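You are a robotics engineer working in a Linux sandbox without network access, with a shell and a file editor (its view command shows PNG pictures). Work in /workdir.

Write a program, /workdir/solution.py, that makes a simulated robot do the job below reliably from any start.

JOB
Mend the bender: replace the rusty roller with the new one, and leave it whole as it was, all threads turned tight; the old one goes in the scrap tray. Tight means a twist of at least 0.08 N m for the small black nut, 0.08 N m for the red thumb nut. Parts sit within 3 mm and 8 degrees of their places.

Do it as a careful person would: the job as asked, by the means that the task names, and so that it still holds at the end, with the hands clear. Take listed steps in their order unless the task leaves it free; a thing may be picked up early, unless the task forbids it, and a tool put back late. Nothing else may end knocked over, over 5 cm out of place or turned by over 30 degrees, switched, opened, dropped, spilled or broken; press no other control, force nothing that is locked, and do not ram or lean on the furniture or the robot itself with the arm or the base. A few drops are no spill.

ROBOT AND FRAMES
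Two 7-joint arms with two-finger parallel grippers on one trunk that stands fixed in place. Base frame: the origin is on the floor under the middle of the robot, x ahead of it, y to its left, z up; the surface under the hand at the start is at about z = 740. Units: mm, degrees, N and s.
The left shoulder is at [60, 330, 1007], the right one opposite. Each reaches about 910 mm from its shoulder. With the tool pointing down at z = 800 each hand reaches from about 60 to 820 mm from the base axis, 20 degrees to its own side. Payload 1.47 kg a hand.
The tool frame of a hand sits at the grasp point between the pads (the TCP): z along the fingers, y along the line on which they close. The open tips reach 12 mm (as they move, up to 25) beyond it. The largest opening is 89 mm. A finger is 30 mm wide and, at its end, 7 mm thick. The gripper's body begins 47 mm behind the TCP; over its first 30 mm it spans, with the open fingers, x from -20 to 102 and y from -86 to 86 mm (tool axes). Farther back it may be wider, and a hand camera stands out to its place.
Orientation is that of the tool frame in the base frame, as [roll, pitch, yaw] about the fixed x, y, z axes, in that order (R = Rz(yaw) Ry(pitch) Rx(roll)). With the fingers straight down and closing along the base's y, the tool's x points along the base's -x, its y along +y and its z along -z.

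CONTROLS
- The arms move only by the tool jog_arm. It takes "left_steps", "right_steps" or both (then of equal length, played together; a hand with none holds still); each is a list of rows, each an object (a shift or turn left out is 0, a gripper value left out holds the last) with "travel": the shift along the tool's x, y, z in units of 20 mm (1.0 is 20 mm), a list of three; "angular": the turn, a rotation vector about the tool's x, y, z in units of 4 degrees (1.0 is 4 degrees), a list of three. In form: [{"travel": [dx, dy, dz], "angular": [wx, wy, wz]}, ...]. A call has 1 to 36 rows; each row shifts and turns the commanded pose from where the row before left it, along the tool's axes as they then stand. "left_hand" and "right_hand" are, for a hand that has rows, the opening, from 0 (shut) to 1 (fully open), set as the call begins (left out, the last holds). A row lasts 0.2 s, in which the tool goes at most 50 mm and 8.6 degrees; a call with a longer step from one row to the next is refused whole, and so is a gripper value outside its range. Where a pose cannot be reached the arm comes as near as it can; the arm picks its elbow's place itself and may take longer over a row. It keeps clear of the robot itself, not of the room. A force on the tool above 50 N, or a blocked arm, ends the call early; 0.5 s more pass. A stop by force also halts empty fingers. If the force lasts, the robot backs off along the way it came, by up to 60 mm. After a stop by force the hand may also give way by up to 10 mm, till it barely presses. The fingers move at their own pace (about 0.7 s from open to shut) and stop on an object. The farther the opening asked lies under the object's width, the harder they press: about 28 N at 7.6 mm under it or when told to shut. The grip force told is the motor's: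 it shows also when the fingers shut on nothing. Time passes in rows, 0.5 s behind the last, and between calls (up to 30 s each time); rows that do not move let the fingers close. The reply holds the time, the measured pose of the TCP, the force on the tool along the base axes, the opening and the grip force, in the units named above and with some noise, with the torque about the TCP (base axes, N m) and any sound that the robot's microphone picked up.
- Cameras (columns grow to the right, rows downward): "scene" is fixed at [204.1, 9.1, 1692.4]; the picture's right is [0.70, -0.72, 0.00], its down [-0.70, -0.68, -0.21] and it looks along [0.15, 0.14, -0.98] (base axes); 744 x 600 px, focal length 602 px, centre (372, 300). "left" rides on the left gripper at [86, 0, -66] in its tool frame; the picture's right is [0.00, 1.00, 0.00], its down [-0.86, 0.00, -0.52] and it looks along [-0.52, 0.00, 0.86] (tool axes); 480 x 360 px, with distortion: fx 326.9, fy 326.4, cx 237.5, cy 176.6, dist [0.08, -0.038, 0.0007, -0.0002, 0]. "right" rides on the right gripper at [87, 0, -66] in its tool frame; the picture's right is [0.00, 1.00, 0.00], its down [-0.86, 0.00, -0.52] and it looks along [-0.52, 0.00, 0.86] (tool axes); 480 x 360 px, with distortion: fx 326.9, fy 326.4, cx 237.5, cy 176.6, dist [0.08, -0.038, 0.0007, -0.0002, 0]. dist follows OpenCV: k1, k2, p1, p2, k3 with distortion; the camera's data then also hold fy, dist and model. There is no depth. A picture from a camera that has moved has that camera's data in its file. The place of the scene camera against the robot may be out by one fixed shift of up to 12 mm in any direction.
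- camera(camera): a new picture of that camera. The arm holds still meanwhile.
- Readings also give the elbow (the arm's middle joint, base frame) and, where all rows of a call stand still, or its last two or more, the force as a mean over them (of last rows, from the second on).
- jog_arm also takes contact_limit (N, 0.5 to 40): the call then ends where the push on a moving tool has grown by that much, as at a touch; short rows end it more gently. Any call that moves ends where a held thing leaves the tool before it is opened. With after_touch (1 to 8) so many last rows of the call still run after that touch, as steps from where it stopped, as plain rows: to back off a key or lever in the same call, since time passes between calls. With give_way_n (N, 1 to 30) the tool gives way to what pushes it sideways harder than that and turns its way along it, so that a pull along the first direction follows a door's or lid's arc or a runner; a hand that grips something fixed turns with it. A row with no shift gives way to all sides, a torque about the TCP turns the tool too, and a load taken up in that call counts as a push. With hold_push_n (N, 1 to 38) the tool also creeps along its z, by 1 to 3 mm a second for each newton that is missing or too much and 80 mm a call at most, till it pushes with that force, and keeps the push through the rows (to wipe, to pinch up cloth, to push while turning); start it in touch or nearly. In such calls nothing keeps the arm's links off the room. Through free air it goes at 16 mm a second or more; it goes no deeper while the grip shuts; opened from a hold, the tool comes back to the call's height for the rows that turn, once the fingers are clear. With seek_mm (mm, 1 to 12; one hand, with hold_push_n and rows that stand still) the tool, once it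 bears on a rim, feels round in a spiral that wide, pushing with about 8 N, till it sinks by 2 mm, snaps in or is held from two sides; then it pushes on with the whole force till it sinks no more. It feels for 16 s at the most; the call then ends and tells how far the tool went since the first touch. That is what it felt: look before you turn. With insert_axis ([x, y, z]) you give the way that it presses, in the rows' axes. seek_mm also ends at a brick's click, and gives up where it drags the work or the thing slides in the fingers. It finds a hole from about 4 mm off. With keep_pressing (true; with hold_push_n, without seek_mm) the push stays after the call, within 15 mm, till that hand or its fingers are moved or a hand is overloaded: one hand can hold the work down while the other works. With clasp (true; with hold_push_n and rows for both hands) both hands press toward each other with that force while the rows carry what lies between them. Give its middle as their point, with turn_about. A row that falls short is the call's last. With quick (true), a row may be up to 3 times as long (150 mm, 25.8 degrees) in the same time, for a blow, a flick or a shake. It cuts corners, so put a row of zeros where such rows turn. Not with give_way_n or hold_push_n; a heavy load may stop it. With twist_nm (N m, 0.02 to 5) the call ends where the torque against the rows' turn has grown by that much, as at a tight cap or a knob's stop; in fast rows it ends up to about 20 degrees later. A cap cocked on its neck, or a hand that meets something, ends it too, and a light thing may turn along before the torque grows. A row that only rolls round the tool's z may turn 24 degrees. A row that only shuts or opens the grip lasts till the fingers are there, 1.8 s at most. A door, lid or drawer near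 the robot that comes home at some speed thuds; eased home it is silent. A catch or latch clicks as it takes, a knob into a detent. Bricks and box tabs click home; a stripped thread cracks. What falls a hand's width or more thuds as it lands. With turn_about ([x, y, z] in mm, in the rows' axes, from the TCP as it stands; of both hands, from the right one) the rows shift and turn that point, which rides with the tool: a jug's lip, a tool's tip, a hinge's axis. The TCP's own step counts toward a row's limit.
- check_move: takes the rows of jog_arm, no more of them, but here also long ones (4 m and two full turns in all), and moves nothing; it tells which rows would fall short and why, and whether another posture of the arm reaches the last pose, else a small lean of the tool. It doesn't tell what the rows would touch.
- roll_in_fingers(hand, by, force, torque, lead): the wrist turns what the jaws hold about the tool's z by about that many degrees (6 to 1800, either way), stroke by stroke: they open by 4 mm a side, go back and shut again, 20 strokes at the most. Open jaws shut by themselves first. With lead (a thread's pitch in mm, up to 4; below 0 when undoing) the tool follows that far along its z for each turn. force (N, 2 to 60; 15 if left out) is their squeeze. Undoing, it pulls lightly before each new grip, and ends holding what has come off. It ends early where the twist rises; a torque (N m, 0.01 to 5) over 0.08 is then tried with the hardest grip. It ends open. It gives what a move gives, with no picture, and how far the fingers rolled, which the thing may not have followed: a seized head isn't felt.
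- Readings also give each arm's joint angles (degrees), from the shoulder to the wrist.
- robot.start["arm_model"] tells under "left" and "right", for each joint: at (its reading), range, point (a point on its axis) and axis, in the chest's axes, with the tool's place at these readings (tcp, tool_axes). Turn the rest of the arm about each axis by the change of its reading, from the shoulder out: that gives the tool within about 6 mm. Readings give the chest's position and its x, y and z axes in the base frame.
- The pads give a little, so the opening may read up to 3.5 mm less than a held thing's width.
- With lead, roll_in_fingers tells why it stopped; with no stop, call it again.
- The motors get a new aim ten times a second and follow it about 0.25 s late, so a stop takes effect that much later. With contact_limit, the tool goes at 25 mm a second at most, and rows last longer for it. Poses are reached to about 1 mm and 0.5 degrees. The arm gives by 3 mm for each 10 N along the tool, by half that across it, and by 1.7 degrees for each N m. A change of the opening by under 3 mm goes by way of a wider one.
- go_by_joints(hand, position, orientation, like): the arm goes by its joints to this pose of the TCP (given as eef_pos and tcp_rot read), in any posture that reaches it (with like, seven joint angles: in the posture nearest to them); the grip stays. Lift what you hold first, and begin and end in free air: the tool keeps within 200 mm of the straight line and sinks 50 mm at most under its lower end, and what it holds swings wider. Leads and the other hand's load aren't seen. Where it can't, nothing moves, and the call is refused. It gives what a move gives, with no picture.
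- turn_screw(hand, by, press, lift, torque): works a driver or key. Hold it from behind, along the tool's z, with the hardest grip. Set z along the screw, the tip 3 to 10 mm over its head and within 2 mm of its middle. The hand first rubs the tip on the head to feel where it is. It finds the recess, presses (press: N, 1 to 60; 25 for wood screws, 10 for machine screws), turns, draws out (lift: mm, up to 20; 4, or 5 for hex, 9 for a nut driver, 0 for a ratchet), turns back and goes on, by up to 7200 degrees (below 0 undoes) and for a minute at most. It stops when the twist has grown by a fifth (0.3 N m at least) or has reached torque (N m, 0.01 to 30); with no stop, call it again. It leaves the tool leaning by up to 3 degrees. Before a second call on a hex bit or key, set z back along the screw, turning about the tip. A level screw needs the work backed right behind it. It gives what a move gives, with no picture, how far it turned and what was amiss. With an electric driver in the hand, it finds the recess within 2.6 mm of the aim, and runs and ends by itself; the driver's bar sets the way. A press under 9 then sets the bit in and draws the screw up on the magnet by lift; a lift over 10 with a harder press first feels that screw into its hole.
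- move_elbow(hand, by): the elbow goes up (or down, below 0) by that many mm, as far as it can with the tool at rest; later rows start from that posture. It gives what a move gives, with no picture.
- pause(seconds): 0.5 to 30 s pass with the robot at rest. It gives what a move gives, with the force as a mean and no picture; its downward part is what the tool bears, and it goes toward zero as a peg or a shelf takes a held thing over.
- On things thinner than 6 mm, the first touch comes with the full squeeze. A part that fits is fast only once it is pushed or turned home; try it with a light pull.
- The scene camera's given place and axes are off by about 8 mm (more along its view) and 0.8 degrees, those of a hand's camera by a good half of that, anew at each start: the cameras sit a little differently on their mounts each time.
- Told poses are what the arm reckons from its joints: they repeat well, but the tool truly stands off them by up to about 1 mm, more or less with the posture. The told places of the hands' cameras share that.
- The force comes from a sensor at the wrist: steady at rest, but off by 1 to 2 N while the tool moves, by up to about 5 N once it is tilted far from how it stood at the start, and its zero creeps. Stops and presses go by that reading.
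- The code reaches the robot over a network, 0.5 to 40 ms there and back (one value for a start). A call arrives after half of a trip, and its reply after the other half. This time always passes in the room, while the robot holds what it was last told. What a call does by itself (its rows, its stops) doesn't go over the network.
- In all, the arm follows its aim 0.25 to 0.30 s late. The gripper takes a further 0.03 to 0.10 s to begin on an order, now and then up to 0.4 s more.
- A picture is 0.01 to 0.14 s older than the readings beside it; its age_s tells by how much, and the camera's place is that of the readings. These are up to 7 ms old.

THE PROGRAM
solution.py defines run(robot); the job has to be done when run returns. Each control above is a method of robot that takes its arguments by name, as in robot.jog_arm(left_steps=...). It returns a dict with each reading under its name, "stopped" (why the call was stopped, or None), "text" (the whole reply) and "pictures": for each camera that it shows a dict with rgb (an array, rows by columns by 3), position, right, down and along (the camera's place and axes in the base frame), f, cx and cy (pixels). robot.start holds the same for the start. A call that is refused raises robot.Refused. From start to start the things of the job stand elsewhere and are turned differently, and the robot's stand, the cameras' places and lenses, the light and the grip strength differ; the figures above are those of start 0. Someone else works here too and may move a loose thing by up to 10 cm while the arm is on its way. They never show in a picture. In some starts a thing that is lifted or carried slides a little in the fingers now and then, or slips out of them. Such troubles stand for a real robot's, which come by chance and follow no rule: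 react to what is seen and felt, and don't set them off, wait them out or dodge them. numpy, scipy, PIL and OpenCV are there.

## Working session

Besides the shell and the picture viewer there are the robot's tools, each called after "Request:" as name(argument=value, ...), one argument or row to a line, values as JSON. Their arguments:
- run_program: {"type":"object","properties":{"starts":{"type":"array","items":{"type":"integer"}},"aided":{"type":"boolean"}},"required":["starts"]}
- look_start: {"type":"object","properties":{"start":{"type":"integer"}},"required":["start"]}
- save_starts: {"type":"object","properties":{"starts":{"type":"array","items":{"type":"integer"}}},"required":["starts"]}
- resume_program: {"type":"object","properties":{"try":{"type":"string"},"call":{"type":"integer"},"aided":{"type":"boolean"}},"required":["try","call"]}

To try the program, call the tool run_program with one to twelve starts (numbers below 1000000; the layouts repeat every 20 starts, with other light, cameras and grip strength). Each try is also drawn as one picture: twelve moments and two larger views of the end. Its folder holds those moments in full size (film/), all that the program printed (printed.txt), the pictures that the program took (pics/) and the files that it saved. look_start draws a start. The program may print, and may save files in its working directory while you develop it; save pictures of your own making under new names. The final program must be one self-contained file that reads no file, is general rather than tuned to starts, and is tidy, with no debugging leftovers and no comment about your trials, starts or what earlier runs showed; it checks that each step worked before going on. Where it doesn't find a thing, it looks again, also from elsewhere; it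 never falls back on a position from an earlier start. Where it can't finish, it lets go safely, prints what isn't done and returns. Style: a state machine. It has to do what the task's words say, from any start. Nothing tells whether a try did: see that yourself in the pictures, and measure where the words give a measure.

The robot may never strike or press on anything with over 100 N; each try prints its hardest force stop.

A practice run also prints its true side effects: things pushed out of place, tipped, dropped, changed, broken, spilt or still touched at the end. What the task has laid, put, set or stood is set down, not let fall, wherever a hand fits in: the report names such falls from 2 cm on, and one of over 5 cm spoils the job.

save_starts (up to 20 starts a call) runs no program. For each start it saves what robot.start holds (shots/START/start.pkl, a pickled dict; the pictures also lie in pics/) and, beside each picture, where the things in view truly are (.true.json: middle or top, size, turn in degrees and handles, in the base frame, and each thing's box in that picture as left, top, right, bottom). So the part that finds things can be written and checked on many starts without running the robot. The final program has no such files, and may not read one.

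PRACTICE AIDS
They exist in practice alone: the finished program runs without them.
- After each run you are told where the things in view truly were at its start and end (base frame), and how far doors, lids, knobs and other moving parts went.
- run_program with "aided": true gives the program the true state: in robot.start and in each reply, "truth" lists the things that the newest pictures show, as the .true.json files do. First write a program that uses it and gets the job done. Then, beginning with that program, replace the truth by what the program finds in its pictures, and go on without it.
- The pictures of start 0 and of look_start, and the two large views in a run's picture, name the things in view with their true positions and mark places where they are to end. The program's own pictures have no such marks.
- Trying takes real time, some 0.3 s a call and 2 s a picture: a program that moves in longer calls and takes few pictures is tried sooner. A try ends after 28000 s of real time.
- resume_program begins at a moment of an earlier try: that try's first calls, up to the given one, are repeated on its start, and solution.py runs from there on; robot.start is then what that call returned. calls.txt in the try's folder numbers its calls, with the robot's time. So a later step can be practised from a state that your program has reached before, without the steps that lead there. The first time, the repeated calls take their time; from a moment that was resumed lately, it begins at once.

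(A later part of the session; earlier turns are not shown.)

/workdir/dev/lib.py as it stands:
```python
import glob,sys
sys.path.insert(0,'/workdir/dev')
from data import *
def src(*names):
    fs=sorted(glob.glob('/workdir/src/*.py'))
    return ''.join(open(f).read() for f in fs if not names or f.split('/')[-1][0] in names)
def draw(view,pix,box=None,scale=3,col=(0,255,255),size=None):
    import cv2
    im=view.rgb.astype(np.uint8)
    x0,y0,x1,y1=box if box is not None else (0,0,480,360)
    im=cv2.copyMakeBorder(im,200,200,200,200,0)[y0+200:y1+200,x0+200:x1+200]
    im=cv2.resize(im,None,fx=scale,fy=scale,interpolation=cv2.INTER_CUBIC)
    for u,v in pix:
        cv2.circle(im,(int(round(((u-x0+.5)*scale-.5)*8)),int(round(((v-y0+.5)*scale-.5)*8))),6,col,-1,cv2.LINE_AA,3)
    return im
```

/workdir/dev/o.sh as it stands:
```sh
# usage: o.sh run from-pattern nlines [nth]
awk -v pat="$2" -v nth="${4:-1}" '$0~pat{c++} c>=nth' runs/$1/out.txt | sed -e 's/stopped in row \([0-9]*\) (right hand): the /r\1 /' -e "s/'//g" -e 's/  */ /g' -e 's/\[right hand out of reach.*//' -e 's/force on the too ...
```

```bash
cd /workdir && cat src/g_job.py
```

```text
# ---------------------------------------------------------------- the job

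SURE = 0.35             # least score of a thing in a close view
OVERVIEW = 510.0        # height of the camera over the table for a wide view
CRUISE = 46.0           # least height over the table at which the hand or its load goes sideways
OVER_POST = 92.0        # height over the table at which a part goes to and from the post
PLAY = 14.0             # how much wider than a part the fingers open
SLIDE = 5.5             # how far a part may have slid down in the fingers; what it can catch on is higher
DRAG = 35.0             # how far a part is drawn out of a corner
GRIP_LEANS = (0, 15, 30, -15, -28, 7, -7, 45, 75, -75, 90, -90, 115, -115)
LEAN_RANGE = (-35, 50)  # how far the hand can lean close to the table
FINE_TURNS = range(-12, 13, 4)
GUIDE_NUT_WIDTH = 15.5
GUIDE_TWIST, NUT_TWIST = 0.11, 0.2
PECKS = [np.zeros(3)] + [radius * heading(angle) for radius, step in [(0.9, 60), (1.8, 45)]
                         for angle in range(0, 360, step)]
MOST_MISSES, MOST_VAIN_SEARCHES, MOST_SETBACKS, MOST_STEPS = 3, 3, 24, 240


class Job:
    """The state machine. Each state is a method that returns the next state."""

    def __init__(self, robot):
        self.robot = robot
        self.left, self.hand = Hand(robot, 'left'), Hand(robot, 'right')
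        self.bench = Bench()
        self.mount, self.wood = np.eye(4), None
        self.overview = []
        self.part = None                    # the thing that the next state works on
        self.held, self.grasp = None, None  # the part in the fingers, and its pose in the tool's axes
        self.good_grasp = False
        self.misses = []                    # the grips that have failed since the last good one
        self.nut_level = None               # height of the shut fingers on the tight thumb nut
        self.guides_tight = self.nut_tight = False
        self.setbacks = self.vain_searches = 0

    def run(self):
        state = self.park_left_arm
        for _ in range(MOST_STEPS):
            try:
                state = state()
            except (Setback, self.robot.Refused) as setback:
                print(f'{state.__name__}: {setback}')
                self.setbacks += 1
                state = self.recover if self.setbacks < MOST_SETBACKS else self.give_up
            if state is None:
                return
        self.give_up()

    # ------------------------------------------------------------ looking

    def look(self):
        picture = self.robot.camera(camera='right')['pictures']['right']
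        if self.wood is None:
            self.wood = wood_hue(picture['rgb'])
        if self.held:
            self.held.pose = self.hand.pose @ self.grasp
        view = View(picture, self.hand.pose, self.hand.opening, self.mount, self.wood)
        self.bench.notice_moves(view)
        return view

    def look_from(self, pose):
        self.travel(pose)
        return self.look()

    def look_down_at(self, x, y, height=OVERVIEW):
        point = np.array([x, y, self.bench.level])
        return self.look_from(self.choose(camera_aimed_at(point, height, yaw, CAMERA_DOWN)
                                          for yaw in (-180, self.hand.bearing(point) - 180, -90)))

    def look_at_post(self):
        """A view from where the hand is. It also tells anew where the bender stands against the arm."""
        view, bender = self.look(), self.bench.bender
        pose, share = fit([view], bender.blocks, bender.pose, [1.5, 1.5, 0, 0, 0, 0.3], self.bench.bodies(bender))
        if share > SURE:
            self.bench.move_bender(pose)
        return view

    def seen_on_post(self, view, part, heights, turns=FINE_TURNS):
        """The pose and score of a part on the post, near one of these heights and turns from its last pose."""
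        bench, others = self.bench, self.bench.bodies(part)
        options = [bench.on_post(part, yaw_of(part.pose) + angle, height)
                   for angle in (turns if part.period else [0]) for height in heights]
        pose = max(options, key=lambda option: best_shift(
            view, *outline_in(view, part.blocks, option, others)[1:], 1)[1])
        sag = 4 * (part is bench.crank)
        pose, share = fit([view], part.blocks, pose, [0.4, 0.4, 1, 0, sag, 3 * bool(part.period)], others)
        return pose, share * min(1.0, colour_share(view, part.colour, part, pose, others) / 0.6)

    def sees_on_post(self, view, part):
        """Whether a part shows on the post about where it was; its pose is brought up to date."""
        bench = self.bench
        pose, score = self.seen_on_post(view, part, [part.pose[2, 3] - bench.level])
        if score > SURE:
            height = pose[2, 3] - bench.level
            part.pose = bench.on_post(part, yaw_of(pose), height if height > part.seat + 2 else part.seat)
            if part is bench.crank and bench.is_low(part):
                bench.stack[0].pose = bench.on_post(bench.stack[0], yaw_of(pose))
        return score > SURE

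    def seen_in_hand(self, view):
        """The pose in the tool's axes of the held part, and its score."""
        part = self.held
        pose, _ = slide_onto_edges(view, part.blocks, view.hand @ self.grasp, 5)
        pose, share = fit([view], part.blocks, pose, [2, 2, 0, 0, 0, 0], reaches=(2.5, 1.5, 1.5))
        return np.linalg.inv(view.hand) @ pose, share

    def sees(self, view, thing):
        """Whether a loose thing shows about where it was; its pose is brought up to date."""
        pose, score = settle(view, thing, thing.pose, 12, FINE_TURNS if thing.period else [0], self.bench.bodies(thing))
        if score > SURE:
            thing.pose = pose
        return score > SURE

    def sees_unless_hidden(self, view, part):
        covered = hidden(carry(part.pose, part.skin), view.camera[:3, 3], self.bench.bodies(part))
        return covered.mean() > 0.5 or self.sees(view, part)

    def is_still_there(self, part):
        """A last look at a part before it is taken. One that is askew or hidden from here is left to the fingers."""
        if part in self.bench.stack and not part.is_askew:
            self.sees_on_post(self.look_at_post(), part)
            return True
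        return self.sees_unless_hidden(self.look(), part) or part.is_askew

    # ------------------------------------------------------------ getting about

    def skin(self, opening=None):
        skin = hand_skin(self.hand.opening if opening is None else opening)
        return np.vstack([skin, carry(self.grasp, self.held.skin)]) if self.held else skin

    def unwind(self):
        """Go up over everything on the table, and from there to an easy posture."""
        hand, level = self.hand, self.bench.level
        hand.rise_to(level + LEAFLET_HEIGHT + 70, shift=20)
        if hand.pose[2, 3] < level + 200:
            hand.move(pose_of(hand.pose_with(EASY_POSTURE)[:3, 3], hand.aim[:3, :3]), shift=5, contact_limit=5)
        if hand.pose[2, 3] < level + 200:
            raise Setback('the hand does not get clear of the table')
        hand.take_posture(EASY_POSTURE)

    def choose(self, poses, opening=None, margin=8.0, least=-6.0, but=()):
        """The first of some poses of the hand that is in reach and clear by the margin, or else the clearest."""
        if self.hand.is_wound_up and not self.held:
            self.unwind()
        skin, tight = self.skin(opening), []
        for pose in filter(self.hand.wrist_allows, poses):
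            clearance = self.bench.clearance(carry(pose, skin), self.held, *but)
            if clearance < margin:
                tight.append((clearance, pose))
            elif self.hand.reaches(pose):
                return pose
        for clearance, pose in sorted(tight, key=lambda option: -option[0]):
            if clearance > least and self.hand.reaches(pose):
                return pose
        raise Setback('no clear pose of the hand is in reach')

    def travel(self, goal, opening=None):
        """Go up, across and down to a pose, as low as the things on the way allow."""
        hand, bench = self.hand, self.bench
        start, end = hand.stance, hand.stance_for(goal)
        skin = self.skin(max(hand.opening, opening or 0))
        depth = max(stance[2] - carry(pose_at(stance), skin)[:, 2].min() for stance in (start, end))

        def ways():
            for height in np.arange(CRUISE, 400, 8):
                first, last = (np.r_[stance[:2], max(stance[2], bench.level + depth + height), stance[3:]]
                               for stance in (start, end))
                yield [first, last]
                yield [first, np.r_[first[:3], last[3:]], last]
                yield [first, np.r_[last[:3], first[3:]], last]

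        def is_open(way):
            poses = [pose for a, b in zip(way, way[1:]) for pose in between(a, b, 10, 8)]
            is_clear = bench.clearance(np.array([carry(pose, skin) for pose in poses]), self.held) > 10
            return is_clear and all(hand.reaches(pose_at(corner), spare=0) for corner in way[1:-1])

        near = gap(start, end) < 6 and np.abs(start - end)[3:].max() < 10
        way = [] if near else next(filter(is_open, ways()), None)
        if way is None:
            raise Setback('no clear way')
        shift = 20 if self.held else 40
        for stance in way:
            if np.abs(stance - hand.stance).max() > 1 and np.abs(stance - end).max() > 1:
                hand.go(stance, shift=shift)
        hand.go(end, shift=shift, rest=2, opening=opening)
        if self.held and not hand.holds(self.held):
            raise Setback(f'the {self.held.name} has left the fingers')

    def grips_of(self, part):
        """The ways to take a part where it is, the best first."""
        bench, pose, leans = self.bench, part.pose, GRIP_LEANS
        if tilt_of(pose) > 150:
            pose, leans = pose @ part.flip, [-28]
        uphill = math.degrees(math.atan2(pose[2, 1], pose[2, 0]))
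        if tilt_of(pose) > TOPPLED:
            spins = [uphill, uphill + 180]
        elif part is bench.crank:
            spins = [0, 180]
        else:
            first = uphill if tilt_of(pose) > ASKEW else bench.crank_yaw - yaw_of(pose)
            spins = np.arange(0, 360, part.period) if part.period else first + np.arange(0, 360, 30)
            spins = sorted(spins, key=lambda spin: abs(wrap(yaw_of(pose) + spin - bench.crank_yaw)))
        skin = hand_skin(part.width + PLAY)
        grips = [grip_of(part, pose, spin, lean) for lean in leans for spin in spins]
        grips = [grip for grip in grips if tilt_of(grip) > 130 and carry(grip, skin)[:, 2].min() > bench.level]
        fresh = [grip for grip in grips if all(unlikeness(grip, miss) > 12 for miss in self.misses)]
        return fresh or grips

    def plan_grip(self, part, *without):
        """A grip on a part and the opening for it, narrow where there is little room; None if there is none."""
        bench, shut = self.bench, hand_skin(part.width)
        but = [*(bench.stack if part in bench.stack else [part]), *without]
        for play, margin, least in [(PLAY, 4, 4), (9, 2, 2), (5, 2, -3)]:
            grips = (grip for grip in self.grips_of(part) if bench.clearance(carry(grip, shut), *but) > least - 1)
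            with contextlib.suppress(Setback):
                return self.choose(grips, part.width + play, margin, least, but), part.width + play
        return None

    def close_on(self, part, grip):
        """Go down round a part, shut the fingers, and learn how it sits in them."""
        hand, opening = self.hand, self.hand.opening
        hand.move(grip, shift=4, contact_limit=5)
        short = np.linalg.norm((hand.pose - grip)[:3, 3])
        if short < 5.5:
            hand.grip(0)
        if not hand.holds(part):
            hand.grip(opening)
            self.misses.append(grip)
            self.bench.lose(part)
            raise Setback(f'the fingers did not get round the {part.name}')
        self.misses.clear()
        self.held, self.grasp, self.good_grasp = part, np.linalg.inv(hand.pose) @ part.pose, False
        if short < 2.5 and not (part is self.bench.crank and part.toppled):
            self.measure_grasp()

    def measure_grasp(self):
        """The pads have centred the part and turned it square to them; the camera, if it sees it, tells the rest."""
        grasp = self.grasp
        across = np.array([0, math.copysign(1, grasp[1, 1]) if self.held is self.bench.crank else 1, 0])
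        up = grasp[:3, 2] * [1, 0, 1] / math.hypot(grasp[0, 2], grasp[2, 2])
        self.grasp = pose_of(grasp[:3, 3] * [1, 0, 1], np.c_[np.cross(across, up), across, up])
        grasp, share = self.seen_in_hand(self.look())
        self.good_grasp = up[2] < -0.995
        if self.good_grasp and share > SURE:
            self.grasp = grasp

    def resting(self, axes, point):
        """The pose of the hand, with these axes, at which the held part rests on a point."""
        grip = pose_of([0, 0, 0], axes)
        middle = carry(grip @ self.grasp, self.held.middle)
        return shifted(grip, point - [*middle[:2], carry(grip, self.skin())[:, 2].min()])

    def depth_on_post(self):
        """How far the held part is below the height at which it goes to and from the post."""
        return self.bench.level + OVER_POST - carry(self.hand.pose @ self.grasp, self.held.skin)[:, 2].min()

    def let_go(self, place):
        part, hand = self.held, self.hand
        part.place, part.pose = place, hand.pose @ self.grasp
        self.held = None
        hand.grip(part.width + PLAY)
        part.toppled = False

    def touch_down(self, grip):
        """Lower the held part till it bears on something. Returns by how much that was above the grip."""
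        hand = self.hand
        hand.move(raised(grip, -5), shift=1.6, contact_limit=2.5)
        if not hand.holds(self.held):
            raise Setback(f'the {self.held.name} has left the fingers')
        return hand.pose[2, 3] - grip[2, 3]

    def leave(self, place):
        """Let go of a part that has touched down, and look at it from above."""
        part, hand = self.held, self.hand
        self.let_go(place)
        if tilt_of(part.pose) < TOPPLED:
            part.pose = self.bench.landing(part, part.pose)
        hand.go(raised(hand.aim, 40), shift=15, rest=2)
        part.place = place if not part.is_askew and self.sees_unless_hidden(self.look(), part) else 'lost'

    def twist(self, angle, torque):
        """Turn a gripped nut clockwise, by that angle at most. Returns whether it stood against the torque."""
        hand = self.hand
        stopped = hand.move(hand.stance - [0, 0, 0, angle, 0, 0], angle=angle / 30,
                            twist_nm=torque - min(hand.read('moment')[2], 0))
        pads_slip = not stopped and hand.read('moment')[2] > torque / 2
        return 'torque' in stopped or pads_slip

    # ------------------------------------------------------------ states: getting ready

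    def park_left_arm(self):
< truncated lines 295-489 >
...URNS if thing.period else [0], others) for view in views]
        poses = [pose for pose, score in found if score > SURE]
        if poses and (thing is bench.tray or len(poses) == len(views) and gap(poses[0][:3, 3], poses[-1][:3, 3]) < 2.5):
            return poses[0]
        if len(views) < 2 or thing is bench.tray:
            return None
        pose, score = bench.tumbled(views, thing, near)
        if score < SURE - 0.04 * self.vain_searches:
            return None
        level = bench.level_at(carry(pose, thing.middle))
        height = level if abs(pose[2, 3] - level) < 4 else pose[2, 3]
        return pose if tilt_of(pose) > ASKEW else upright(*pose[:2, 3], height, yaw_of(pose))

    # ------------------------------------------------------------ states: handling the parts

    def take(self):
        part, bench, hand = self.part, self.bench, self.hand
        if len(self.misses) >= MOST_MISSES and part not in bench.stack:
            self.misses.clear()
            return self.drag_out
        for _ in range(4):
            plan = self.plan_grip(part)
            if plan is None:
                return self.make_room
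            grip, opening = plan
            self.travel(raised(grip, max(30, CRUISE - part.hold.over)), opening)
            if not self.is_still_there(part):
                self.misses.append(grip)
                bench.lose(part)
                return self.decide
            grip = min(self.grips_of(part), key=lambda option: unlikeness(option, grip))
            if gap(grip[:3, 3], hand.aim[:3, 3]) < 3 and np.abs(grip - hand.aim)[:3, :3].max() < 0.1:
                break
        hand.go(raised(grip, hand.aim[2, 3] - grip[2, 3] - 5))
        self.close_on(part, grip)
        return self.lift

    def make_room(self):
        """Where the hand cannot get at a part, take away the neighbour that is in the way, if there is one."""
        blocked, bench = self.part, self.bench
        for part in bench.loose_near(blocked):
            if self.plan_grip(blocked, part) and self.plan_grip(part):
                self.part = part
                bench.strike_out(carry(part.pose, part.skin))
                return self.take
        if blocked in bench.stack:
            raise Setback(f'the hand cannot get at the {blocked.name}')
        return self.drag_out

    def drag_out(self):
        """Press lightly on a cornered part with the shut fingers, and draw it into the open."""
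        part, bench, hand = self.part, self.bench, self.hand
        points = carry(part.pose, part.skin)
        heights = points[:, 2]
        top, upper = points[heights > heights.max() - 1].mean(0), points[heights > heights.mean()]
        pull = max((DRAG * heading(angle) for angle in range(0, 360, 15)),
                   key=lambda pull: sum(bench.clearance(upper + share * pull, part) for share in (0.1, 0.2, 0.5, 1)))
        touches = (pose_of(top, hand_axes(hand.bearing(top) - 180 + side)) @ pose_of([along, 0, -tip_reach(0)])
                   for along in (0, 11, -11) for side in sorted(range(-120, 140, 15), key=abs))
        touches = (touch for touch in touches if bench.clearance(carry(shifted(touch, pull), hand_skin(0)), part) > 2)
        touch = self.choose(touches, 0, margin=3, least=0, but=[part])
        self.travel(raised(touch, 25), 0)
        if hand.move(raised(touch, -5), shift=1.5, contact_limit=2):
            hand.move(shifted(hand.aim, pull), shift=2, hold_push_n=4)
        for thing in [part, *bench.loose_near(part)[:1]]:
            bench.lose(thing)
        raise Setback(f'the fingers had no room round the {part.name}')

    def lift(self):
        part, bench, hand = self.held, self.bench, self.hand
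        rise = self.depth_on_post() if part in bench.stack else 12
        if not self.good_grasp:
            bench.strike_out(carry(part.pose, part.skin))
        bench.lose(part)
        part.place = 'hand'
        hand.go(raised(hand.aim, max(rise, 1)), shift=5, contact_limit=15)
        return self.decide

    def unscrew(self):
        self.nut_tight = False
        self.grip_nut(-90)
        for _ in range(6):
            if 'come off' in self.roll_nut(-1080):
                self.held, self.good_grasp = self.bench.nut, False
                return self.lift
        raise Setback('the thumb nut does not come off')

    def grip_nut(self, yaw):
        nut = self.bench.nut
        self.travel(raised(grip_of(nut, upright(*nut.pose[:3, 3], yaw)), 30), nut.width + PLAY)
        self.look_at_post()
        grip = grip_of(nut, upright(*nut.pose[:3, 3], yaw))
        self.hand.go(raised(grip, 22))
        self.close_on(nut, grip)
        self.held = None

    def roll_nut(self, angle, **options):
        """Roll the thumb nut along its thread. Returns why that stopped; if it did not, the hand keeps up with it."""
        bench, hand, nut = self.bench, self.hand, self.bench.nut
        stopped = hand.use('roll_in_fingers', by=angle, lead=math.copysign(PITCH, angle), **options)
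        if not stopped:
            height = nut.pose[2, 3] - bench.level - hand.reply['fingers rolled'] / 360 * PITCH
            nut.pose = bench.on_post(nut, 0, np.clip(height, nut.seat, THREAD_START))
            hand.go(raised(hand.aim, grip_of(nut, nut.pose)[2, 3] - hand.aim[2, 3]), shift=2)
        return stopped

    def put_aside(self):
        """Set the held part down on bare wood; where it meets something too early, try another place."""
        part, bench, hand = self.held, self.bench, self.hand
        standing = replace(part, toppled=False)
        spare, too_high = hand_skin(standing.width + PLAY + 16), None

        def is_roomy(pose):
            points = np.vstack([carry(grip_of(standing, pose), spare), carry(pose, part.skin)])
            return bench.clearance(points, part) > (30 if part.toppled else 10)

        def grip_at(pose):
            *_, yaw, _, lean = hand.stance_for(pose @ np.linalg.inv(self.grasp))
            axes = hand_axes(yaw, np.clip(lean, *LEAN_RANGE))
            return self.resting(axes, np.r_[carry(pose, part.middle)[:2], bench.level])

        def best_grip():
            places = itertools.islice(filter(is_roomy, bench.free_places(standing, hand.shoulder)), 120)
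            return self.choose(map(grip_at, places), part.width + PLAY)

        for attempt in range(6):
            try:
                grip = best_grip()
            except Setback:
                bench.chart(self.overview)
                grip = best_grip()
            view = self.look_from(raised(grip, 30))
            if part.toppled or attempt > 2 or bench.shows_bare(view, bench.landing(part, grip @ self.grasp), part):
                early = self.touch_down(grip)
                if early < 8 or too_high is not None and abs(early - too_high) < 3:
                    self.leave('loose')
                    return self.decide
                too_high = early
            bench.strike_out(carry(grip @ self.grasp, part.skin))
        raise Setback(f'there is no free place for the {part.name}')

    def scrap(self):
        bench, hand, tray = self.bench, self.hand, self.bench.tray
        for _ in range(4):
            floor = tray.pose[:3, 3] + [0, 0, TRAY_FLOOR]
            grip = self.choose((self.resting(hand_axes(hand.bearing(floor) - 180 + side, lean), floor)
                                for lean in (0, 12, 22, 32, 42) for side in (0, 25, -25, 50, -50)), but=[tray])
            view = self.look_from(raised(grip, 60))
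            if not self.sees(view, tray):
                found = sightings(view, tray, bench.level, floor, 140, bench.bodies(tray))
                if not found or found[0][1] < SURE:
                    bench.lose(tray)
                    return self.decide
                tray.pose = found[0][0]
            tray.place = 'loose'
            if gap(tray.pose[:3, 3], floor) < 12:
                break
        hand.go(raised(grip, 22), shift=4, contact_limit=4)
        if self.touch_down(grip) > 12:
            raise Setback('the rusty roller does not get down in the tray')
        self.leave('tray')
        return self.decide

    def tighten_guides(self):
        bench, hand = self.bench, self.hand
        for guide in GUIDES:
            nut = carry(bench.bender.pose, [*guide, GUIDE_NUT_FOOT + 1.5 + tip_reach(GUIDE_NUT_WIDTH)])
            radial = math.degrees(math.atan2(*(nut - bench.post)[1::-1]))
            yaw = min((radial, radial - 180), key=lambda angle: abs(wrap(angle + 90)))
            start = pose_of(nut, hand_axes(yaw + 12))
            self.travel(raised(start, 25), GUIDE_NUT_WIDTH + 10)
            for _ in range(40):
                hand.go(start, shift=4, contact_limit=6)
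                hand.grip(0)
                if abs(hand.opening - GUIDE_NUT_WIDTH) > 3:
                    hand.grip(GUIDE_NUT_WIDTH + 10)
                    raise Setback('the fingers did not close on a small black nut')
                tight = self.twist(24, GUIDE_TWIST)
                hand.grip(GUIDE_NUT_WIDTH + 10)
                if tight:
                    break
            else:
                raise Setback('a small black nut does not get tight')
        self.guides_tight = True
        return self.decide

    def put_on(self):
        part, bench, hand = self.held, self.bench, self.hand
        seat = THREAD_START if part is bench.nut else part.seat

        def grip_at(height, peck=np.zeros(3), twist=0.0):
            return shifted(bench.on_post(part, bench.crank_yaw + twist, height), peck) @ np.linalg.inv(self.grasp)

        if not hand.wrist_allows(grip_at(seat)):
            self.good_grasp = False
            return self.decide
        self.travel(grip_at(OVER_POST))
        grasp, share = self.seen_in_hand(self.look_at_post())
        if share < SURE or np.linalg.norm((grasp - self.grasp)[:3, 3]) > 1.4:
            self.good_grasp = False
            raise Setback(f'the {part.name} has slid in the fingers')
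        self.grasp = grasp
        twists = itertools.cycle([0, 3, -3] if part is bench.crank else [0])
        height, home = POST_TOP, grip_at(seat)[2, 3]
        for peck, twist in zip(PECKS, twists):
            hand.go(grip_at(height + 2.5, peck, twist), shift=2)
            for limit, slack in (7, 1.5), (11, 1.5 if part is bench.nut else SLIDE):
                hand.move(raised(hand.aim, home - 1.5 - hand.aim[2, 3]), shift=1.5, give_way_n=1, contact_limit=limit)
                if not hand.holds(part):
                    raise Setback(f'the {part.name} has left the fingers')
                if hand.pose[2, 3] < home + slack:
                    return self.start_thread if part is bench.nut else self.leave_on_post
            height = seat + hand.pose[2, 3] - home
        raise Setback(f'the {part.name} does not go on the post')

    def leave_on_post(self):
        part, bench, hand = self.held, self.bench, self.hand
        self.let_go('post')
        part.pose = bench.on_post(part, yaw_of(part.pose))
        bench.stack.append(part)
        hand.go(raised(hand.aim, 40), shift=15, rest=2)
        if not self.sees_on_post(self.look_at_post(), part):
            bench.lose(part)
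        return self.decide

    def start_thread(self):
        """Turn the thumb nut under a light push till it no longer lifts off."""
        bench, hand, nut = self.bench, self.hand, self.bench.nut
        first = hand.stance
        for _ in range(4):
            here = hand.stance
            last = hand.bearing(here) + WRIST_MIDDLE - WRIST_RANGE + 10
            hand.move(np.r_[here[:3], last, 0, 0], hold_push_n=4)
            here = hand.stance
            if hand.move(here + [0, 0, 3.5, 0, 0, 0], shift=0.5, contact_limit=4):
                self.let_go('post')
                nut.pose = bench.on_post(nut, 0, THREAD_START - 0.5)
                bench.stack.append(nut)
                return self.screw_on
            if here[2] < first[2] - 3.5:
                self.grasp = self.grasp @ nut.flip
                raise Setback('the thumb nut slides over its thread, so it is face down')
            hand.move(here, shift=0.7, contact_limit=4)
            hand.grip(nut.width + PLAY)
            hand.go(here + [0, 0, 0, 240, 0, 0])
            hand.grip(0)
        raise Setback('the thumb nut does not take to its thread')

    def screw_on(self):
        bench, hand, nut = self.bench, self.hand, self.bench.nut
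        self.grip_nut(-40)
        if not any('torque' in self.roll_nut(1800, torque=NUT_TWIST) for _ in range(4)):
            print('the thumb nut turns without getting tight')
            return self.unscrew
        hand.go(raised(hand.aim, 25), shift=15)
        rise = self.feel_nut() - self.nut_level
        nut.pose = bench.on_post(nut, 0, nut.seat + max(rise, 0))
        if rise > 1.8:
            print('the thumb nut binds before it is home')
            return self.unscrew
        self.grip_nut(-60)
        self.nut_tight = self.twist(15, NUT_TWIST)
        hand.grip(nut.width + PLAY)
        hand.go(raised(hand.aim, 30), shift=15)
        return self.decide

    # ------------------------------------------------------------ states: the end

    def inspect(self):
        """Look at the finished bender and into the tray."""
        bench = self.bench
        for yaw in (-20, -160, -90):
            self.travel(camera_aimed_at(bench.post + [0, -20, 50], 200, yaw), FULL_OPENING)
            view = self.look_at_post()
            if all(self.sees_on_post(view, part) for part in (bench.crank, bench.nut)) and self.stack_is_right():
                break
        else:
            raise Setback('the bender does not look as it did')
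        if self.confirm(bench.rusty, bench.landing(bench.rusty, bench.rusty.pose)) is None:
            bench.lose(bench.tray)
            return self.decide
        return self.withdraw

    def withdraw(self):
        self.travel(self.choose(camera_aimed_at(self.bench.post, 400, yaw, 15) for yaw in (-90, -140)), FULL_OPENING)
        print('The bender is mended and the rusty roller is in the scrap tray.')

    def give_up(self):
        """Set down what is held, get clear, and tell what is left to do."""
        bench, hand = self.bench, self.hand
        if self.held:
            with contextlib.suppress(Setback, self.robot.Refused):
                self.put_aside()
        if self.held:
            hand.move(raised(hand.aim, bench.level + 20 - hand.aim[2, 3]), shift=2, contact_limit=3)
        hand.grip(hand.opening + PLAY)
        hand.rise_to(bench.level + 250, shift=5, contact_limit=10)
        left = [f'the {part.name} is not on the post' for part in bench.goal if part not in bench.stack]
        left += ['the rusty roller is not in the tray'] * (bench.rusty.place != 'tray')
        left += ['the small black nuts are not checked'] * (not self.guides_tight)
        left += ['the thumb nut is not tight'] * (not self.nut_tight)
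        print('Not done:', '; '.join(left or ['the result is not checked']))


def run(robot):
    Job(robot).run()
```

```bash
cd /workdir && sed -n 292,495p src/g_job.py
```

```text
    # ------------------------------------------------------------ states: getting ready

    def park_left_arm(self):
        left = self.left
        if left.read('elbow')[2] < left.shoulder[2] + 235:
            left.use('move_elbow', by=300)
        joints = left.read('joint angles')
        left.take_posture(np.array([joints[0], 0, 12 - joints[0], 70, 0, 35, joints[6]]))
        return self.find_bender

    def find_bender(self):
        bench, bender = self.bench, self.bench.bender
        self.hand.go(raised(self.hand.aim, bench.level + 400 - self.hand.aim[2, 3]), opening=FULL_OPENING)
        for x, y in [(440, 0), (440, 200), (600, 0), (440, -200), (600, 200), (600, -200)]:
            view = self.look_down_at(x, y)
            pose, score = max((sighting for depth in MOUNT_DEPTHS
                               for sighting in sightings(view, bender, bench.level + depth, np.array([x, y]), 350)),
                              key=lambda sighting: sighting[1], default=(None, 0))
            if score > 0.3:
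                bender.place, bender.pose = 'table', raised(pose, bench.level - pose[2, 3])
                bench.stack = [bench.rusty, bench.crank, bench.spacer, bench.nut]
                bench.crank_yaw = yaw_of(bender.pose) - 90
                for part in bench.stack:
                    part.place, part.pose = 'post', bench.on_post(part, bench.crank_yaw)
                return self.survey
        raise Setback('the bender is not to be seen')

    def survey(self):
        x, y = self.bench.post[:2]
        self.overview = [self.look_down_at(x + ahead, y + aside) for ahead, aside in [(20, 180), (130, 0), (20, -150)]]
        self.bench.chart(self.overview)
        return self.measure_bender

    def measure_bender(self):
        """Place the bender exactly, and with it the table's level and the camera on its mount."""
        bench, bender, hand = self.bench, self.bench.bender, self.hand
        views = []
        for x, y, distance, yaw in [(0, 30, 200, -235), (-15, -20, 250, -170), (0, 20, 200, -10),
                                    (20, 0, 270, -70), (0, -10, 180, -90)]:
            pose = camera_aimed_at(bench.post + [x, y, 45], distance, yaw)
            views.append(self.look_from(self.choose(raised(pose, rise) for rise in (0, 30, 60))))
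        blocks = bender.blocks + [block.lifted(bench.nut.seat) for block in bench.nut.blocks]
        others = bench.bodies(bender, bench.nut)
        pose, share = calibrated(views, blocks, bender.pose, bench.nut, others)
        if share < 0.45:
            raise Setback('the views of the bender do not agree')
        bench.move_bender(pose)
        self.nut_level = self.feel_nut()
        bench.level = self.nut_level - tip_reach(0) - bench.nut.seat - bench.nut.height
        pose, _ = fit(views, blocks, raised(pose, bench.level - pose[2, 3]), [3, 3, 0, 0, 0, 1], others,
                      (3, 2, 1.5), calibrate=True)
        bench.move_bender(pose)
        self.mount = views[0].mount
        for view in self.overview:
            view.mount = self.mount
        bench.chart(self.overview)
        pose, score = self.seen_on_post(views[-2], bench.crank, [bench.crank.seat])
        if score > SURE:
            bench.crank.pose, bench.crank_yaw = pose, yaw_of(pose)
        hand.grip(FULL_OPENING)
        return self.decide

    def feel_nut(self):
        """The height of the hand when its shut fingers rest on the thumb nut."""
        bench, hand = self.bench, self.hand
        top = bench.post + [0, 0, bench.nut.seat + bench.nut.height + tip_reach(0)]
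        touch = pose_of(top, hand_axes(-90))
        self.travel(raised(touch, 16), opening=0)
        if not hand.move(raised(touch, -8), shift=1.2, contact_limit=2):
            raise Setback('the thumb nut is not to be felt')
        level = hand.pose[2, 3]
        hand.go(raised(touch, 20))
        return level

    # ------------------------------------------------------------ states: what next

    def wanted(self):
        """The part that is to go on the post next, if it is time for one."""
        bench = self.bench
        ready = self.guides_tight and bench.rusty.place == 'tray' and self.stack_is_right()
        return bench.goal[len(bench.stack)] if ready and len(bench.stack) < len(bench.goal) else None

    def stack_is_right(self):
        stack = self.bench.stack
        return stack == self.bench.goal[:len(stack)] and all(map(self.bench.is_home, stack))

    def decide(self):
        bench = self.bench
        if self.held is bench.rusty and not self.held.toppled and bench.tray.place != 'lost':
            return self.scrap
        if self.held:
            return self.put_on if self.held is self.wanted() and self.good_grasp else self.put_aside
        self.hand.use('move_elbow', by=200)
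        self.part = next((thing for thing in bench.things if thing.place == 'lost'), None)
        if self.part:
            return self.search
        self.part = next(filter(bench.lies_on_bender, bench.things), None)
        if self.part:
            return self.take
        if not self.stack_is_right():
            self.part = bench.stack[-1]
            return self.unscrew if self.part is bench.nut else self.take
        if bench.rusty.place != 'tray':
            self.part = bench.rusty
            return self.take
        if not self.guides_tight:
            return self.tighten_guides
        self.part = self.wanted()
        if self.part:
            return self.take
        return self.inspect if self.nut_tight else self.screw_on

    def recover(self):
        """After a setback: find out what the fingers hold, and get clear of the work."""
        hand, bench = self.hand, self.bench
        if self.nut_level is None:
            return self.park_left_arm
        if self.held and hand.holds(self.held):
            if self.depth_on_post() > 3:
                self.good_grasp = False
                if hand.move(raised(hand.aim, self.depth_on_post()), shift=4, contact_limit=10):
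                    self.let_go('lost')
        elif self.held:
            self.let_go('lost')
        if not self.held:
            hand.rise_to(bench.level + 120, shift=4, contact_limit=10)
        if hand.is_wound_up or not self.held:
            self.unwind()
        return self.decide

    def search(self):
        thing, bench = self.part, self.bench
        self.hand.rise_to(bench.level + 150)
        self.hand.grip(FULL_OPENING)
        searches = [self.search_table]
        if thing.seat and thing.pose is not None:
            searches.insert(gap(thing.pose[:3, 3], bench.post) > 40, self.search_post)
        for search in searches:
            pose = search(thing)
            if pose is not None:
                bench.note(thing, pose)
                return self.decide
        self.vain_searches += 1
        if self.vain_searches == MOST_VAIN_SEARCHES:
            return self.give_up
        for part in bench.loose_near(thing):
            bench.lose(part)
        raise Setback(f'the {thing.name} is not to be seen')

    def search_post(self, part):
        bench = self.bench
        self.travel(self.choose(camera_aimed_at(bench.post + [0, -10, 60], 190, yaw) for yaw in (-30, -90)))
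        turns = range(-45, 45, 6) if part.period == 90 else range(-90, 90, 4)
        pose, score = self.seen_on_post(self.look_at_post(), part, np.arange(part.seat, THREAD_START + 2, 2.5), turns)
        if score > SURE + 0.1:
            return bench.on_post(part, yaw_of(pose), pose[2, 3] - bench.level)
        return self.confirm(part, bench.on_post(part, yaw_of(part.pose), PLATE_TOP)) if part is bench.crank else None

    def search_table(self, thing):
        tried = []
        for views in self.searching_views(thing):
            found = [sighting for view in views for sighting in self.bench.sightings(view, thing)]
            for pose, score in sorted(found, key=lambda sighting: -sighting[1])[:4]:
                if score > 0.15 and all(gap(pose[:3, 3], place) > 12 for place in tried):
                    tried.append(pose[:3, 3])
                    pose = self.confirm(thing, pose)
                    if pose is not None:
                        return pose
        return None

    def searching_views(self, thing):
        x, y = self.bench.post[:2]
        yield self.overview if thing.pose is None else [self.look_down_at(*thing.pose[:2, 3], 300)]
        for ahead, aside in [(0, 0), (0, -200), (0, 200), (170, -120), (170, 120), (-80, -100), (-80, 100)]:
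            yield [self.look_down_at(x + ahead, y + aside, 420)]

    def close_views(self, point, distance, others):
        """Views of a point from two sides, as far as the arm gets there, past the other things where it can."""
        outward = self.hand.bearing(point) - 180
        lean = np.interp(gap(point, self.hand.shoulder), [480, 750], [0, 35])
        around = point + np.array([10 * heading(angle) + [0, 0, 5] for angle in range(0, 360, 60)])

        def is_blocked(pose):
            return hidden(around, carry(pose, CAMERA_PLACE), others).mean() > 0.3

        for side in [(-20, lean), (0, lean + 10), (-50, lean)], [(70, 0), (45, lean), (110, 0), (45, lean + 20)]:
            poses = [camera_aimed_at(point, distance + more, outward + aside, tip)
                     for more in (0, 50, 120) for aside, tip in side]
            try:
                yield self.look_from(self.choose(sorted(poses, key=is_blocked)))
            except Setback as setback:
                print(f'no close view from one side: {setback}')

    def confirm(self, thing, near):
        """The pose of a thing, upright or not, if close views show it near the given one."""
        bench, others = self.bench, self.bench.bodies(thing)
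        views = list(self.close_views(carry(near, thing.middle), 260 if thing is bench.tray else 190, others))
        found = [settle(view, thing, near, 12, FINE_TURNS if thing.period else [0], others) for view in views]
        poses = [pose for pose, score in found if score > SURE]
        if poses and (thing is bench.tray or len(poses) == len(views) and gap(poses[0][:3, 3], poses[-1][:3, 3]) < 2.5):
            return poses[0]
        if len(views) < 2 or thing is bench.tray:
            return None
        pose, score = bench.tumbled(views, thing, near)
```

```bash
cd /workdir && sh dev/o.sh 036_start117 "STATE take red" 70 | cut -c1-220; cat dev/show.py; cat dev/rl.py; cat dev/wrap.py
```

```text
STATE take red thumb nut cpu 24
 #215 jog_ 4 t480 [ 555.9 -100.6 826.3 -89.8 -0.3 0. ] F [-0.4, 0.1, -0.5] Mz 0.0 op 35.5 J7 -58.3 
 #216 jog_ 3 t482 [ 556.4 -100.7 810.4 -89.8 -0.3 0. ] F [-0.2, -0.1, 0.0] Mz 0.0 op 41.6 J7 -57.9 {right_hand: 0.47} 
 #217 pic 41
 #218 jog_ 1 t482 [ 556.7 -100.8 805.9 -89.9 -0.3 -0. ] F [-0.1, -0.2, 0.0] Mz 0.0 op 41.6 J7 -57.7 
 #219 jog_ 10 t485 [ 556.4 -100.4 766.9 -89.8 -0.3 0. ] F [-0.2, -0.1, 0.2] Mz 0.0 op 41.6 J7 -56.4 {contact_limit: 5} 
 #220 jog_ 1 t486 [ 556.4 -100.4 767. -89.8 -0.3 0. ] F [-0.2, -0.1, 0.2] Mz 0.0 op 26.9 J7 -56.4 {right_hand: 0.0} 
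 #221 pic 42
 seen_in_hand red thumb nut [ 7.09 4.89 27.03] (was [ 0.02 -0. 27. ]) q 0.06
STATE lift red thumb nut cpu 24
 #222 jog_ 3 t487 [ 556. -100.6 778.6 -89.9 -0.3 -0. ] F [-0.2, -0.2, -0.3] Mz 0.0 op 26.9 J7 -56.8 {contact_limit: 15} 
 TRUTH red thumb nut [556.0, -103.0, 758.0] -90.0 tilt 0 [752.0, 765.0]
STATE put_on red thumb nut cpu 24
 #223 jog_ 5 t489 [ 556. -100.3 869.1 -89.8 -0. 0. ] F [-0.2, 0.1, -0.2] Mz -0.02 op 26.9 J7 -59.6 
 TRUTH red thumb nut [556.0, -102.0, 849.0] -90.0 tilt 0 [842.0, 855.0]
 #224 jog_ 7 t491 [554.4 20. 869.2 -89.8 -0.1 -0.1] F [0.0, 0.0, -0.6] Mz -0.01 op 26.9 J7 -47.4 
 TRUTH red thumb nut [554.0, 18.0, 849.0] -90.0 tilt 0 [842.0, 855.0]
 #225 jog_ 3 t492 [553.5 19.8 858.2 -89.8 -0. -0.1] F [-0.2, 0.0, -0.2] Mz -0.01 op 26.9 J7 -47.1 
 TRUTH red thumb nut [553.0, 18.0, 838.0] -90.0 tilt 0 [831.0, 845.0]
 #226 pic 43
 look_at_post [553.67 20.14 740. ] yaw 0.4 tilt 0.0
 seen_in_hand red thumb nut [-2.81 0.45 27. ] (was [ 0.02 -0. 27. ]) q 0.90
!! put_on: the red thumb nut has slid in the fingers
STATE recover red thumb nut cpu 25
STATE put_aside red thumb nut cpu 25
 #228 jog_ 1 t493 [554.1 19.8 869.3 -89.8 -0. 0. ] F [-0.2, -0.1, -0.4] Mz -0.01 op 26.9 J7 -47.4 
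 TRUTH red thumb nut [554.0, 17.0, 849.0] -90.0 tilt 0 [842.0, 855.0]
 #229 jog_ 6 t495 [ 555.4 -100.5 868.5 -89.8 -0. 0. ] F [-0.2, 0.1, -0.1] Mz 0.0 op 26.9 J7 -59.5 
 TRUTH red thumb nut [555.0, -103.0, 848.0] -90.0 tilt 0 [842.0, 855.0]
 #230 jog_ 6 t497 [ 555.8 -100.2 796.3 -89.8 -0. -0.1] F [-0.2, 0.0, -0.1] Mz -0.01 op 26.9 J7 -57.3 
 TRUTH red thumb nut [555.0, -102.0, 776.0] -90.0 tilt 0 [769.0, 783.0]
 #231 pic 44
 #232 jog_ 22 t502 [556.6 -99.9 766.6 -89.8 -0. -0.1] F [0.0, -0.1, 0.4] Mz 0.0 op 26.9 J7 -56.3 {contact_limit: 2.5} r21 TOUCH
 TRUTH red thumb nut [556.0, -102.0, 747.0] -90.0 tilt 0 [740.0, 753.0]
 #233 jog_ 1 t503 [556.5 -99.9 766.6 -89.8 -0. -0.1] F [-0.1, -0.1, 0.1] Mz 0.0 op 41.3 J7 -56.3 {right_hand: 0.47} 
 #234 jog_ 5 t504 [ 555.9 -100.4 806.4 -89.8 -0.1 0. ] F [-0.1, -0.1, -0.1] Mz -0.01 op 41.3 J7 -57.6 
 #235 pic 45
STATE take red thumb nut cpu 25
 #238 jog_ 3 t506 [556.7 -99.4 810.6 -89.8 -0.1 -0.1] F [-0.1, -0.3, 0.2] Mz -0.01 op 41.3 J7 -57.6 {right_hand: 0.47} 
 #239 pic 46
 #240 jog_ 1 t507 [ 557.4 -100.2 806.2 -89.8 -0.1 -0.1] F [-0.1, -0.1, 0.0] Mz -0.01 op 41.3 J7 -57.6 
 #241 jog_ 10 t510 [556.9 -99.9 766.1 -89.8 -0. -0.1] F [-0.1, -0.2, 0.2] Mz 0.0 op 41.3 J7 -56.2 {contact_limit: 5} 
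 #242 jog_ 1 t511 [556.8 -99.7 767.2 -89.3 0. -0.1] F [-0.1, -0.3, 0.0] Mz 0.0 op 26.9 J7 -56.7 {right_hand: 0.0} 
 #243 pic 47
 seen_in_hand red thumb nut [ 6.36 4.66 27.19] (was [-0.16 -0. 27.2 ]) q 0.06
STATE lift red thumb nut cpu 25
 #244 jog_ 3 t512 [ 556.9 -100. 778.5 -89.3 0. -0.1] F [-0.4, -0.4, 0.0] Mz -0.02 op 26.9 J7 -57.1 {contact_limit: 15} 
 TRUTH red thumb nut [557.0, -102.0, 758.0] -90.0 tilt 0 [752.0, 765.0]
STATE put_on red thumb nut cpu 25
 #245 jog_ 5 t514 [556.5 -99.6 869.4 -89.3 0. -0.1] F [-0.2, -0.5, -0.2] Mz -0.01 op 26.9 J7 -59.8 
 TRUTH red thumb nut [556.0, -102.0, 849.0] -89.0 tilt 0 [843.0, 856.0]
 #246 jog_ 7 t516 [554.1 20. 869.9 -89.5 -0.1 0. ] F [-0.1, -0.1, -0.1] Mz -0.01 op 26.9 J7 -47.5 
 TRUTH red thumb nut [554.0, 18.0, 849.0] -90.0 tilt 0 [843.0, 856.0]
 #247 jog_ 3 t517 [553.4 20.2 859.4 -89.4 0. -0. ] F [-0.2, -0.1, -0.1] Mz -0.01 op 26.9 J7 -47.2 
 TRUTH red thumb nut [553.0, 18.0, 839.0] -90.0 tilt 0 [832.0, 846.0]
 #248 pic 48
 look_at_post [553.68 20.01 740. ] yaw 0.4 tilt 0.0
 seen_in_hand red thumb nut [-3.05 0.56 27.2 ] (was [-0.16 -0. 27.2 ]) q 0.90
!! put_on: the red thumb nut has slid in the fingers
STATE recover red thumb nut cpu 25
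STATE put_aside red thumb nut cpu 25
 #250 jog_ 1 t518 [553.5 19.9 869.1 -89.4 -0.1 -0. ] F [-0.2, -0.4, -0.1] Mz -0.02 op 26.9 J7 -47.4 
 TRUTH red thumb nut [553.0, 18.0, 849.0] -90.0 tilt 0 [842.0, 855.0]
 #251 jog_ 6 t520 [556. -99.4 868.9 -89.4 0. -0. ] F [-0.1, -0.4, -0.1] Mz -0.02 op 26.9 J7 -59.6 
 TRUTH red thumb nut [556.0, -102.0, 848.0] -90.0 tilt 0 [842.0, 855.0]
 #252 jog_ 6 t521 [556.2 -99.5 797. -89.4 0. -0. ] F [-0.1, -0.5, 0.2] Mz -0.01 op 26.9 J7 -57.3 
 TRUTH red thumb nut [556.0, -102.0, 777.0] -90.0 tilt 0 [770.0, 783.0]
 #253 pic 49
 #254 jog_ 22 t526 [556.5 -99.4 766.7 -89.4 0. -0. ] F [0.1, 0.0, 0.6] Mz 0.0 op 26.9 J7 -56.3 {contact_limit: 2.5} r21 TOUCH
 TRUTH red thumb nut [556.0, -102.0, 747.0] -90.0 tilt 0 [740.0, 753.0]
# show.py run idx... : pictures with believed things drawn
from rl import *
import sys
L=load('runs/'+sys.argv[1]); ims=[]
for i in map(int,sys.argv[2:]):
    e=L[i]; im=np.ascontiguousarray(np.asarray(e[2]['pictures'][e[1]]['rgb'],np.uint8))
    ims.append(cv2.resize(im,(720,540)))
while len(ims)%2: ims.append(ims[0]*0)
cv2.imwrite('v/sheet.png',np.vstack([np.hstack(ims[k:k+2]) for k in range(0,len(ims),2)])[...,::-1])
from lib import *
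exec(src('a','b','c','d','e','f'))
np.set_printoptions(precision=2,suppress=True,linewidth=200)
def hand_of(l): return pose_of(l['right_eef_pos'],Rotation.from_euler('xyz',l['right_tcp_rot'],degrees=True).as_matrix())
def mk(e):
    t,c,r,l,b=e
    v=View(r['pictures'][c],hand_of(l),l['right_opening'],b['mount'],b['wood'] if b['wood'] is not None else (.31,-.38)); v.tag=t; v.truth={q['name']:q for q in r.get('truth',[])}
    B=Bench(); B.level=b['level']
    for th in B.things: th.place,th.pose=b[th.name]
    v.grasp=b['grasp']; v.held=b['held']
    return v,B
def P(p): return '%s yaw %.1f tilt %.1f' % (p[:3, 3], yaw_of(p), tilt_of(p))


# ======================= development wrapper (not part of the final program)
import builtins, pickle, time, traceback
_out = open('out.txt', 'w')
def _log(*a): builtins.print(*a, file=_out, flush=True)
_seen = set()
def print(*a):
    _log('!!', *a); t = str(' '.join(map(str, a)))[:110]
    if t[:30] not in _seen: _seen.add(t[:30]); builtins.print(t)
np.set_printoptions(precision=2, suppress=True, linewidth=200)
class _Spy:
    def __init__(s, robot):
        s.r = robot; s.start = robot.start; s.Refused = robot.Refused; s.last = robot.start; s.log = []; s.T = {}; s.state = ''; s.n = 0; s.job = None
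        s.note(robot.start)
    def note(s, r):
        for t in r.get('truth', []):
            o = s.T.get(t['name'])
            if 'centre' in t and 'yaw' in t and not any(k in t['name'] for k in ('blue', 'black', 'brass')):
                if o and (np.abs(np.subtract(o['centre'], t['centre'])).max() > 1 or abs(o['yaw'] - t['yaw']) > 2 or abs(o['tilt'] - t['tilt']) > 2):
                    _log('      TRUTH', t['name'], t['centre'], t['yaw'], 'tilt', t['tilt'], t['foot_top_z'])
                    s.T[t['name']] = t
                elif not o: s.T[t['name']] = t
    def __getattr__(s, name):
        def call(**kw):
            r = getattr(s.r, name)(**kw); s.n += 1
            if name == 'camera':
                j = s.job
                belief = {t.name: (t.place, None if t.pose is None else t.pose.copy()) for t in j.bench.things}
                belief.update(mount=j.mount.copy(), wood=j.wood, level=j.bench.level, grasp=None if j.grasp is None else j.grasp.copy(), held=j.held and j.held.name)
                s.log.append((s.state, kw['camera'], r, {k: v for k, v in s.last.items() if k not in ('pictures', 'truth', 'arm_model')}, belief))
                _log('   #%d pic %d' % (s.n, len(s.log) - 1))
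            elif name != 'check_move':
                s.last = r
                h = kw.get('hand') or ('left' if 'left_steps' in kw else 'right')
                opts = {k: (round(v, 2) if isinstance(v, float) else v) for k, v in kw.items() if not k.endswith('steps') and k not in ('hand', 'position', 'orientation', 'like')}
                rpy = r[h + '_tcp_rot']; st = stance_of(pose_of(r[h + '_eef_pos'], Rotation.from_euler('xyz', rpy, degrees=True).as_matrix()), -130)
                extra = [l for l in r['text'].split('\n') if any(k in l for k in ('leant', 'ound', 'short', 'rolled', 'out of'))]
                _log('   #%d %s %s t%.0f' % (s.n, name[:4], len(kw.get(h + '_steps', [])), r['time_s']), st.round(1), 'F', r[h + '_force'], 'Mz', r[h + '_moment'][2], 'op', r[h + '_opening'], 'J7', r[h + '_joint angles'][6], opts or '', (r['stopped'] or '')[:75], extra or '')
            elif 'short' in r['text']: _log('   #%d check' % s.n, r['text'][-110:])
            s.note(r)
            return r
        return call
def _trace(cls, name, show=None):
    f = getattr(cls, name)
    def g(self, *a, **k):
        if show is None:
            self.robot.state = name; _log('STATE', name, self.part and self.part.name, 'cpu %.0f' % time.process_time())
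            try: return f(self, *a, **k)
            except (Setback, self.robot.Refused): raise
            except Exception: _log(traceback.format_exc()); raise
        r = f(self, *a, **k); _log('     ', name, show(self, a, r)); return r
    g.__name__ = name
    setattr(cls, name, g)
def _p(p): return '%s yaw %.1f tilt %.1f' % (p[:3, 3], yaw_of(p), tilt_of(p))
for _n in 'park_left_arm find_bender survey measure_bender recover search take lift unscrew put_aside scrap tighten_guides put_on leave_on_post start_thread screw_on inspect withdraw give_up make_room drag_out'.split():
    if hasattr(Job, _n): _trace(Job, _n)
_trace(Job, 'seen_on_post', lambda s, a, r: '%s %s q %.2f' % (a[1].name, _p(r[0]), r[1]))
_trace(Job, 'seen_in_hand', lambda s, a, r: '%s %s (was %s) q %.2f' % (s.held.name, r[0][:3, 3], s.grasp[:3, 3], r[1]))
_trace(Job, 'look_at_post', lambda s, a, r: _p(s.bench.bender.pose))
def _spy_fn(name, show):
    f = globals()[name]
    def g(*a, **k):
        r = f(*a, **k)
        if traceback.extract_stack(limit=2)[0].name != '<listcomp>' and traceback.extract_stack(limit=2)[0].name != 'sightings': _log('     ', name, show(a, r))
        return r
    globals()[name] = g
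_spy_fn('settle', lambda a, r: '%s %s q %.2f' % (a[1].name, _p(r[0]), r[1]))
_spy_fn('sightings', lambda a, r: a[1].name + ' ' + '; '.join('%s q %.2f' % (p[:3, 3].round(), q) for p, q in r[:4]))
_trace(Bench, 'tumbled', lambda s, a, r: '%s %s q %.2f' % (a[1].name, _p(r[0]), r[1]))
_spy_fn('calibrated', lambda a, r: '%s q %.2f mount %s' % (_p(r[0]), r[1], a[0][0].mount[:3, 3]))
def run(robot):
    spy = _Spy(robot); spy.job = job = Job(spy)
    try: job.run()
    finally:
        pickle.dump(spy.log, open('log.pkl', 'wb')); _log('END cpu %.0f setbacks %d' % (time.process_time(), job.setbacks))
```

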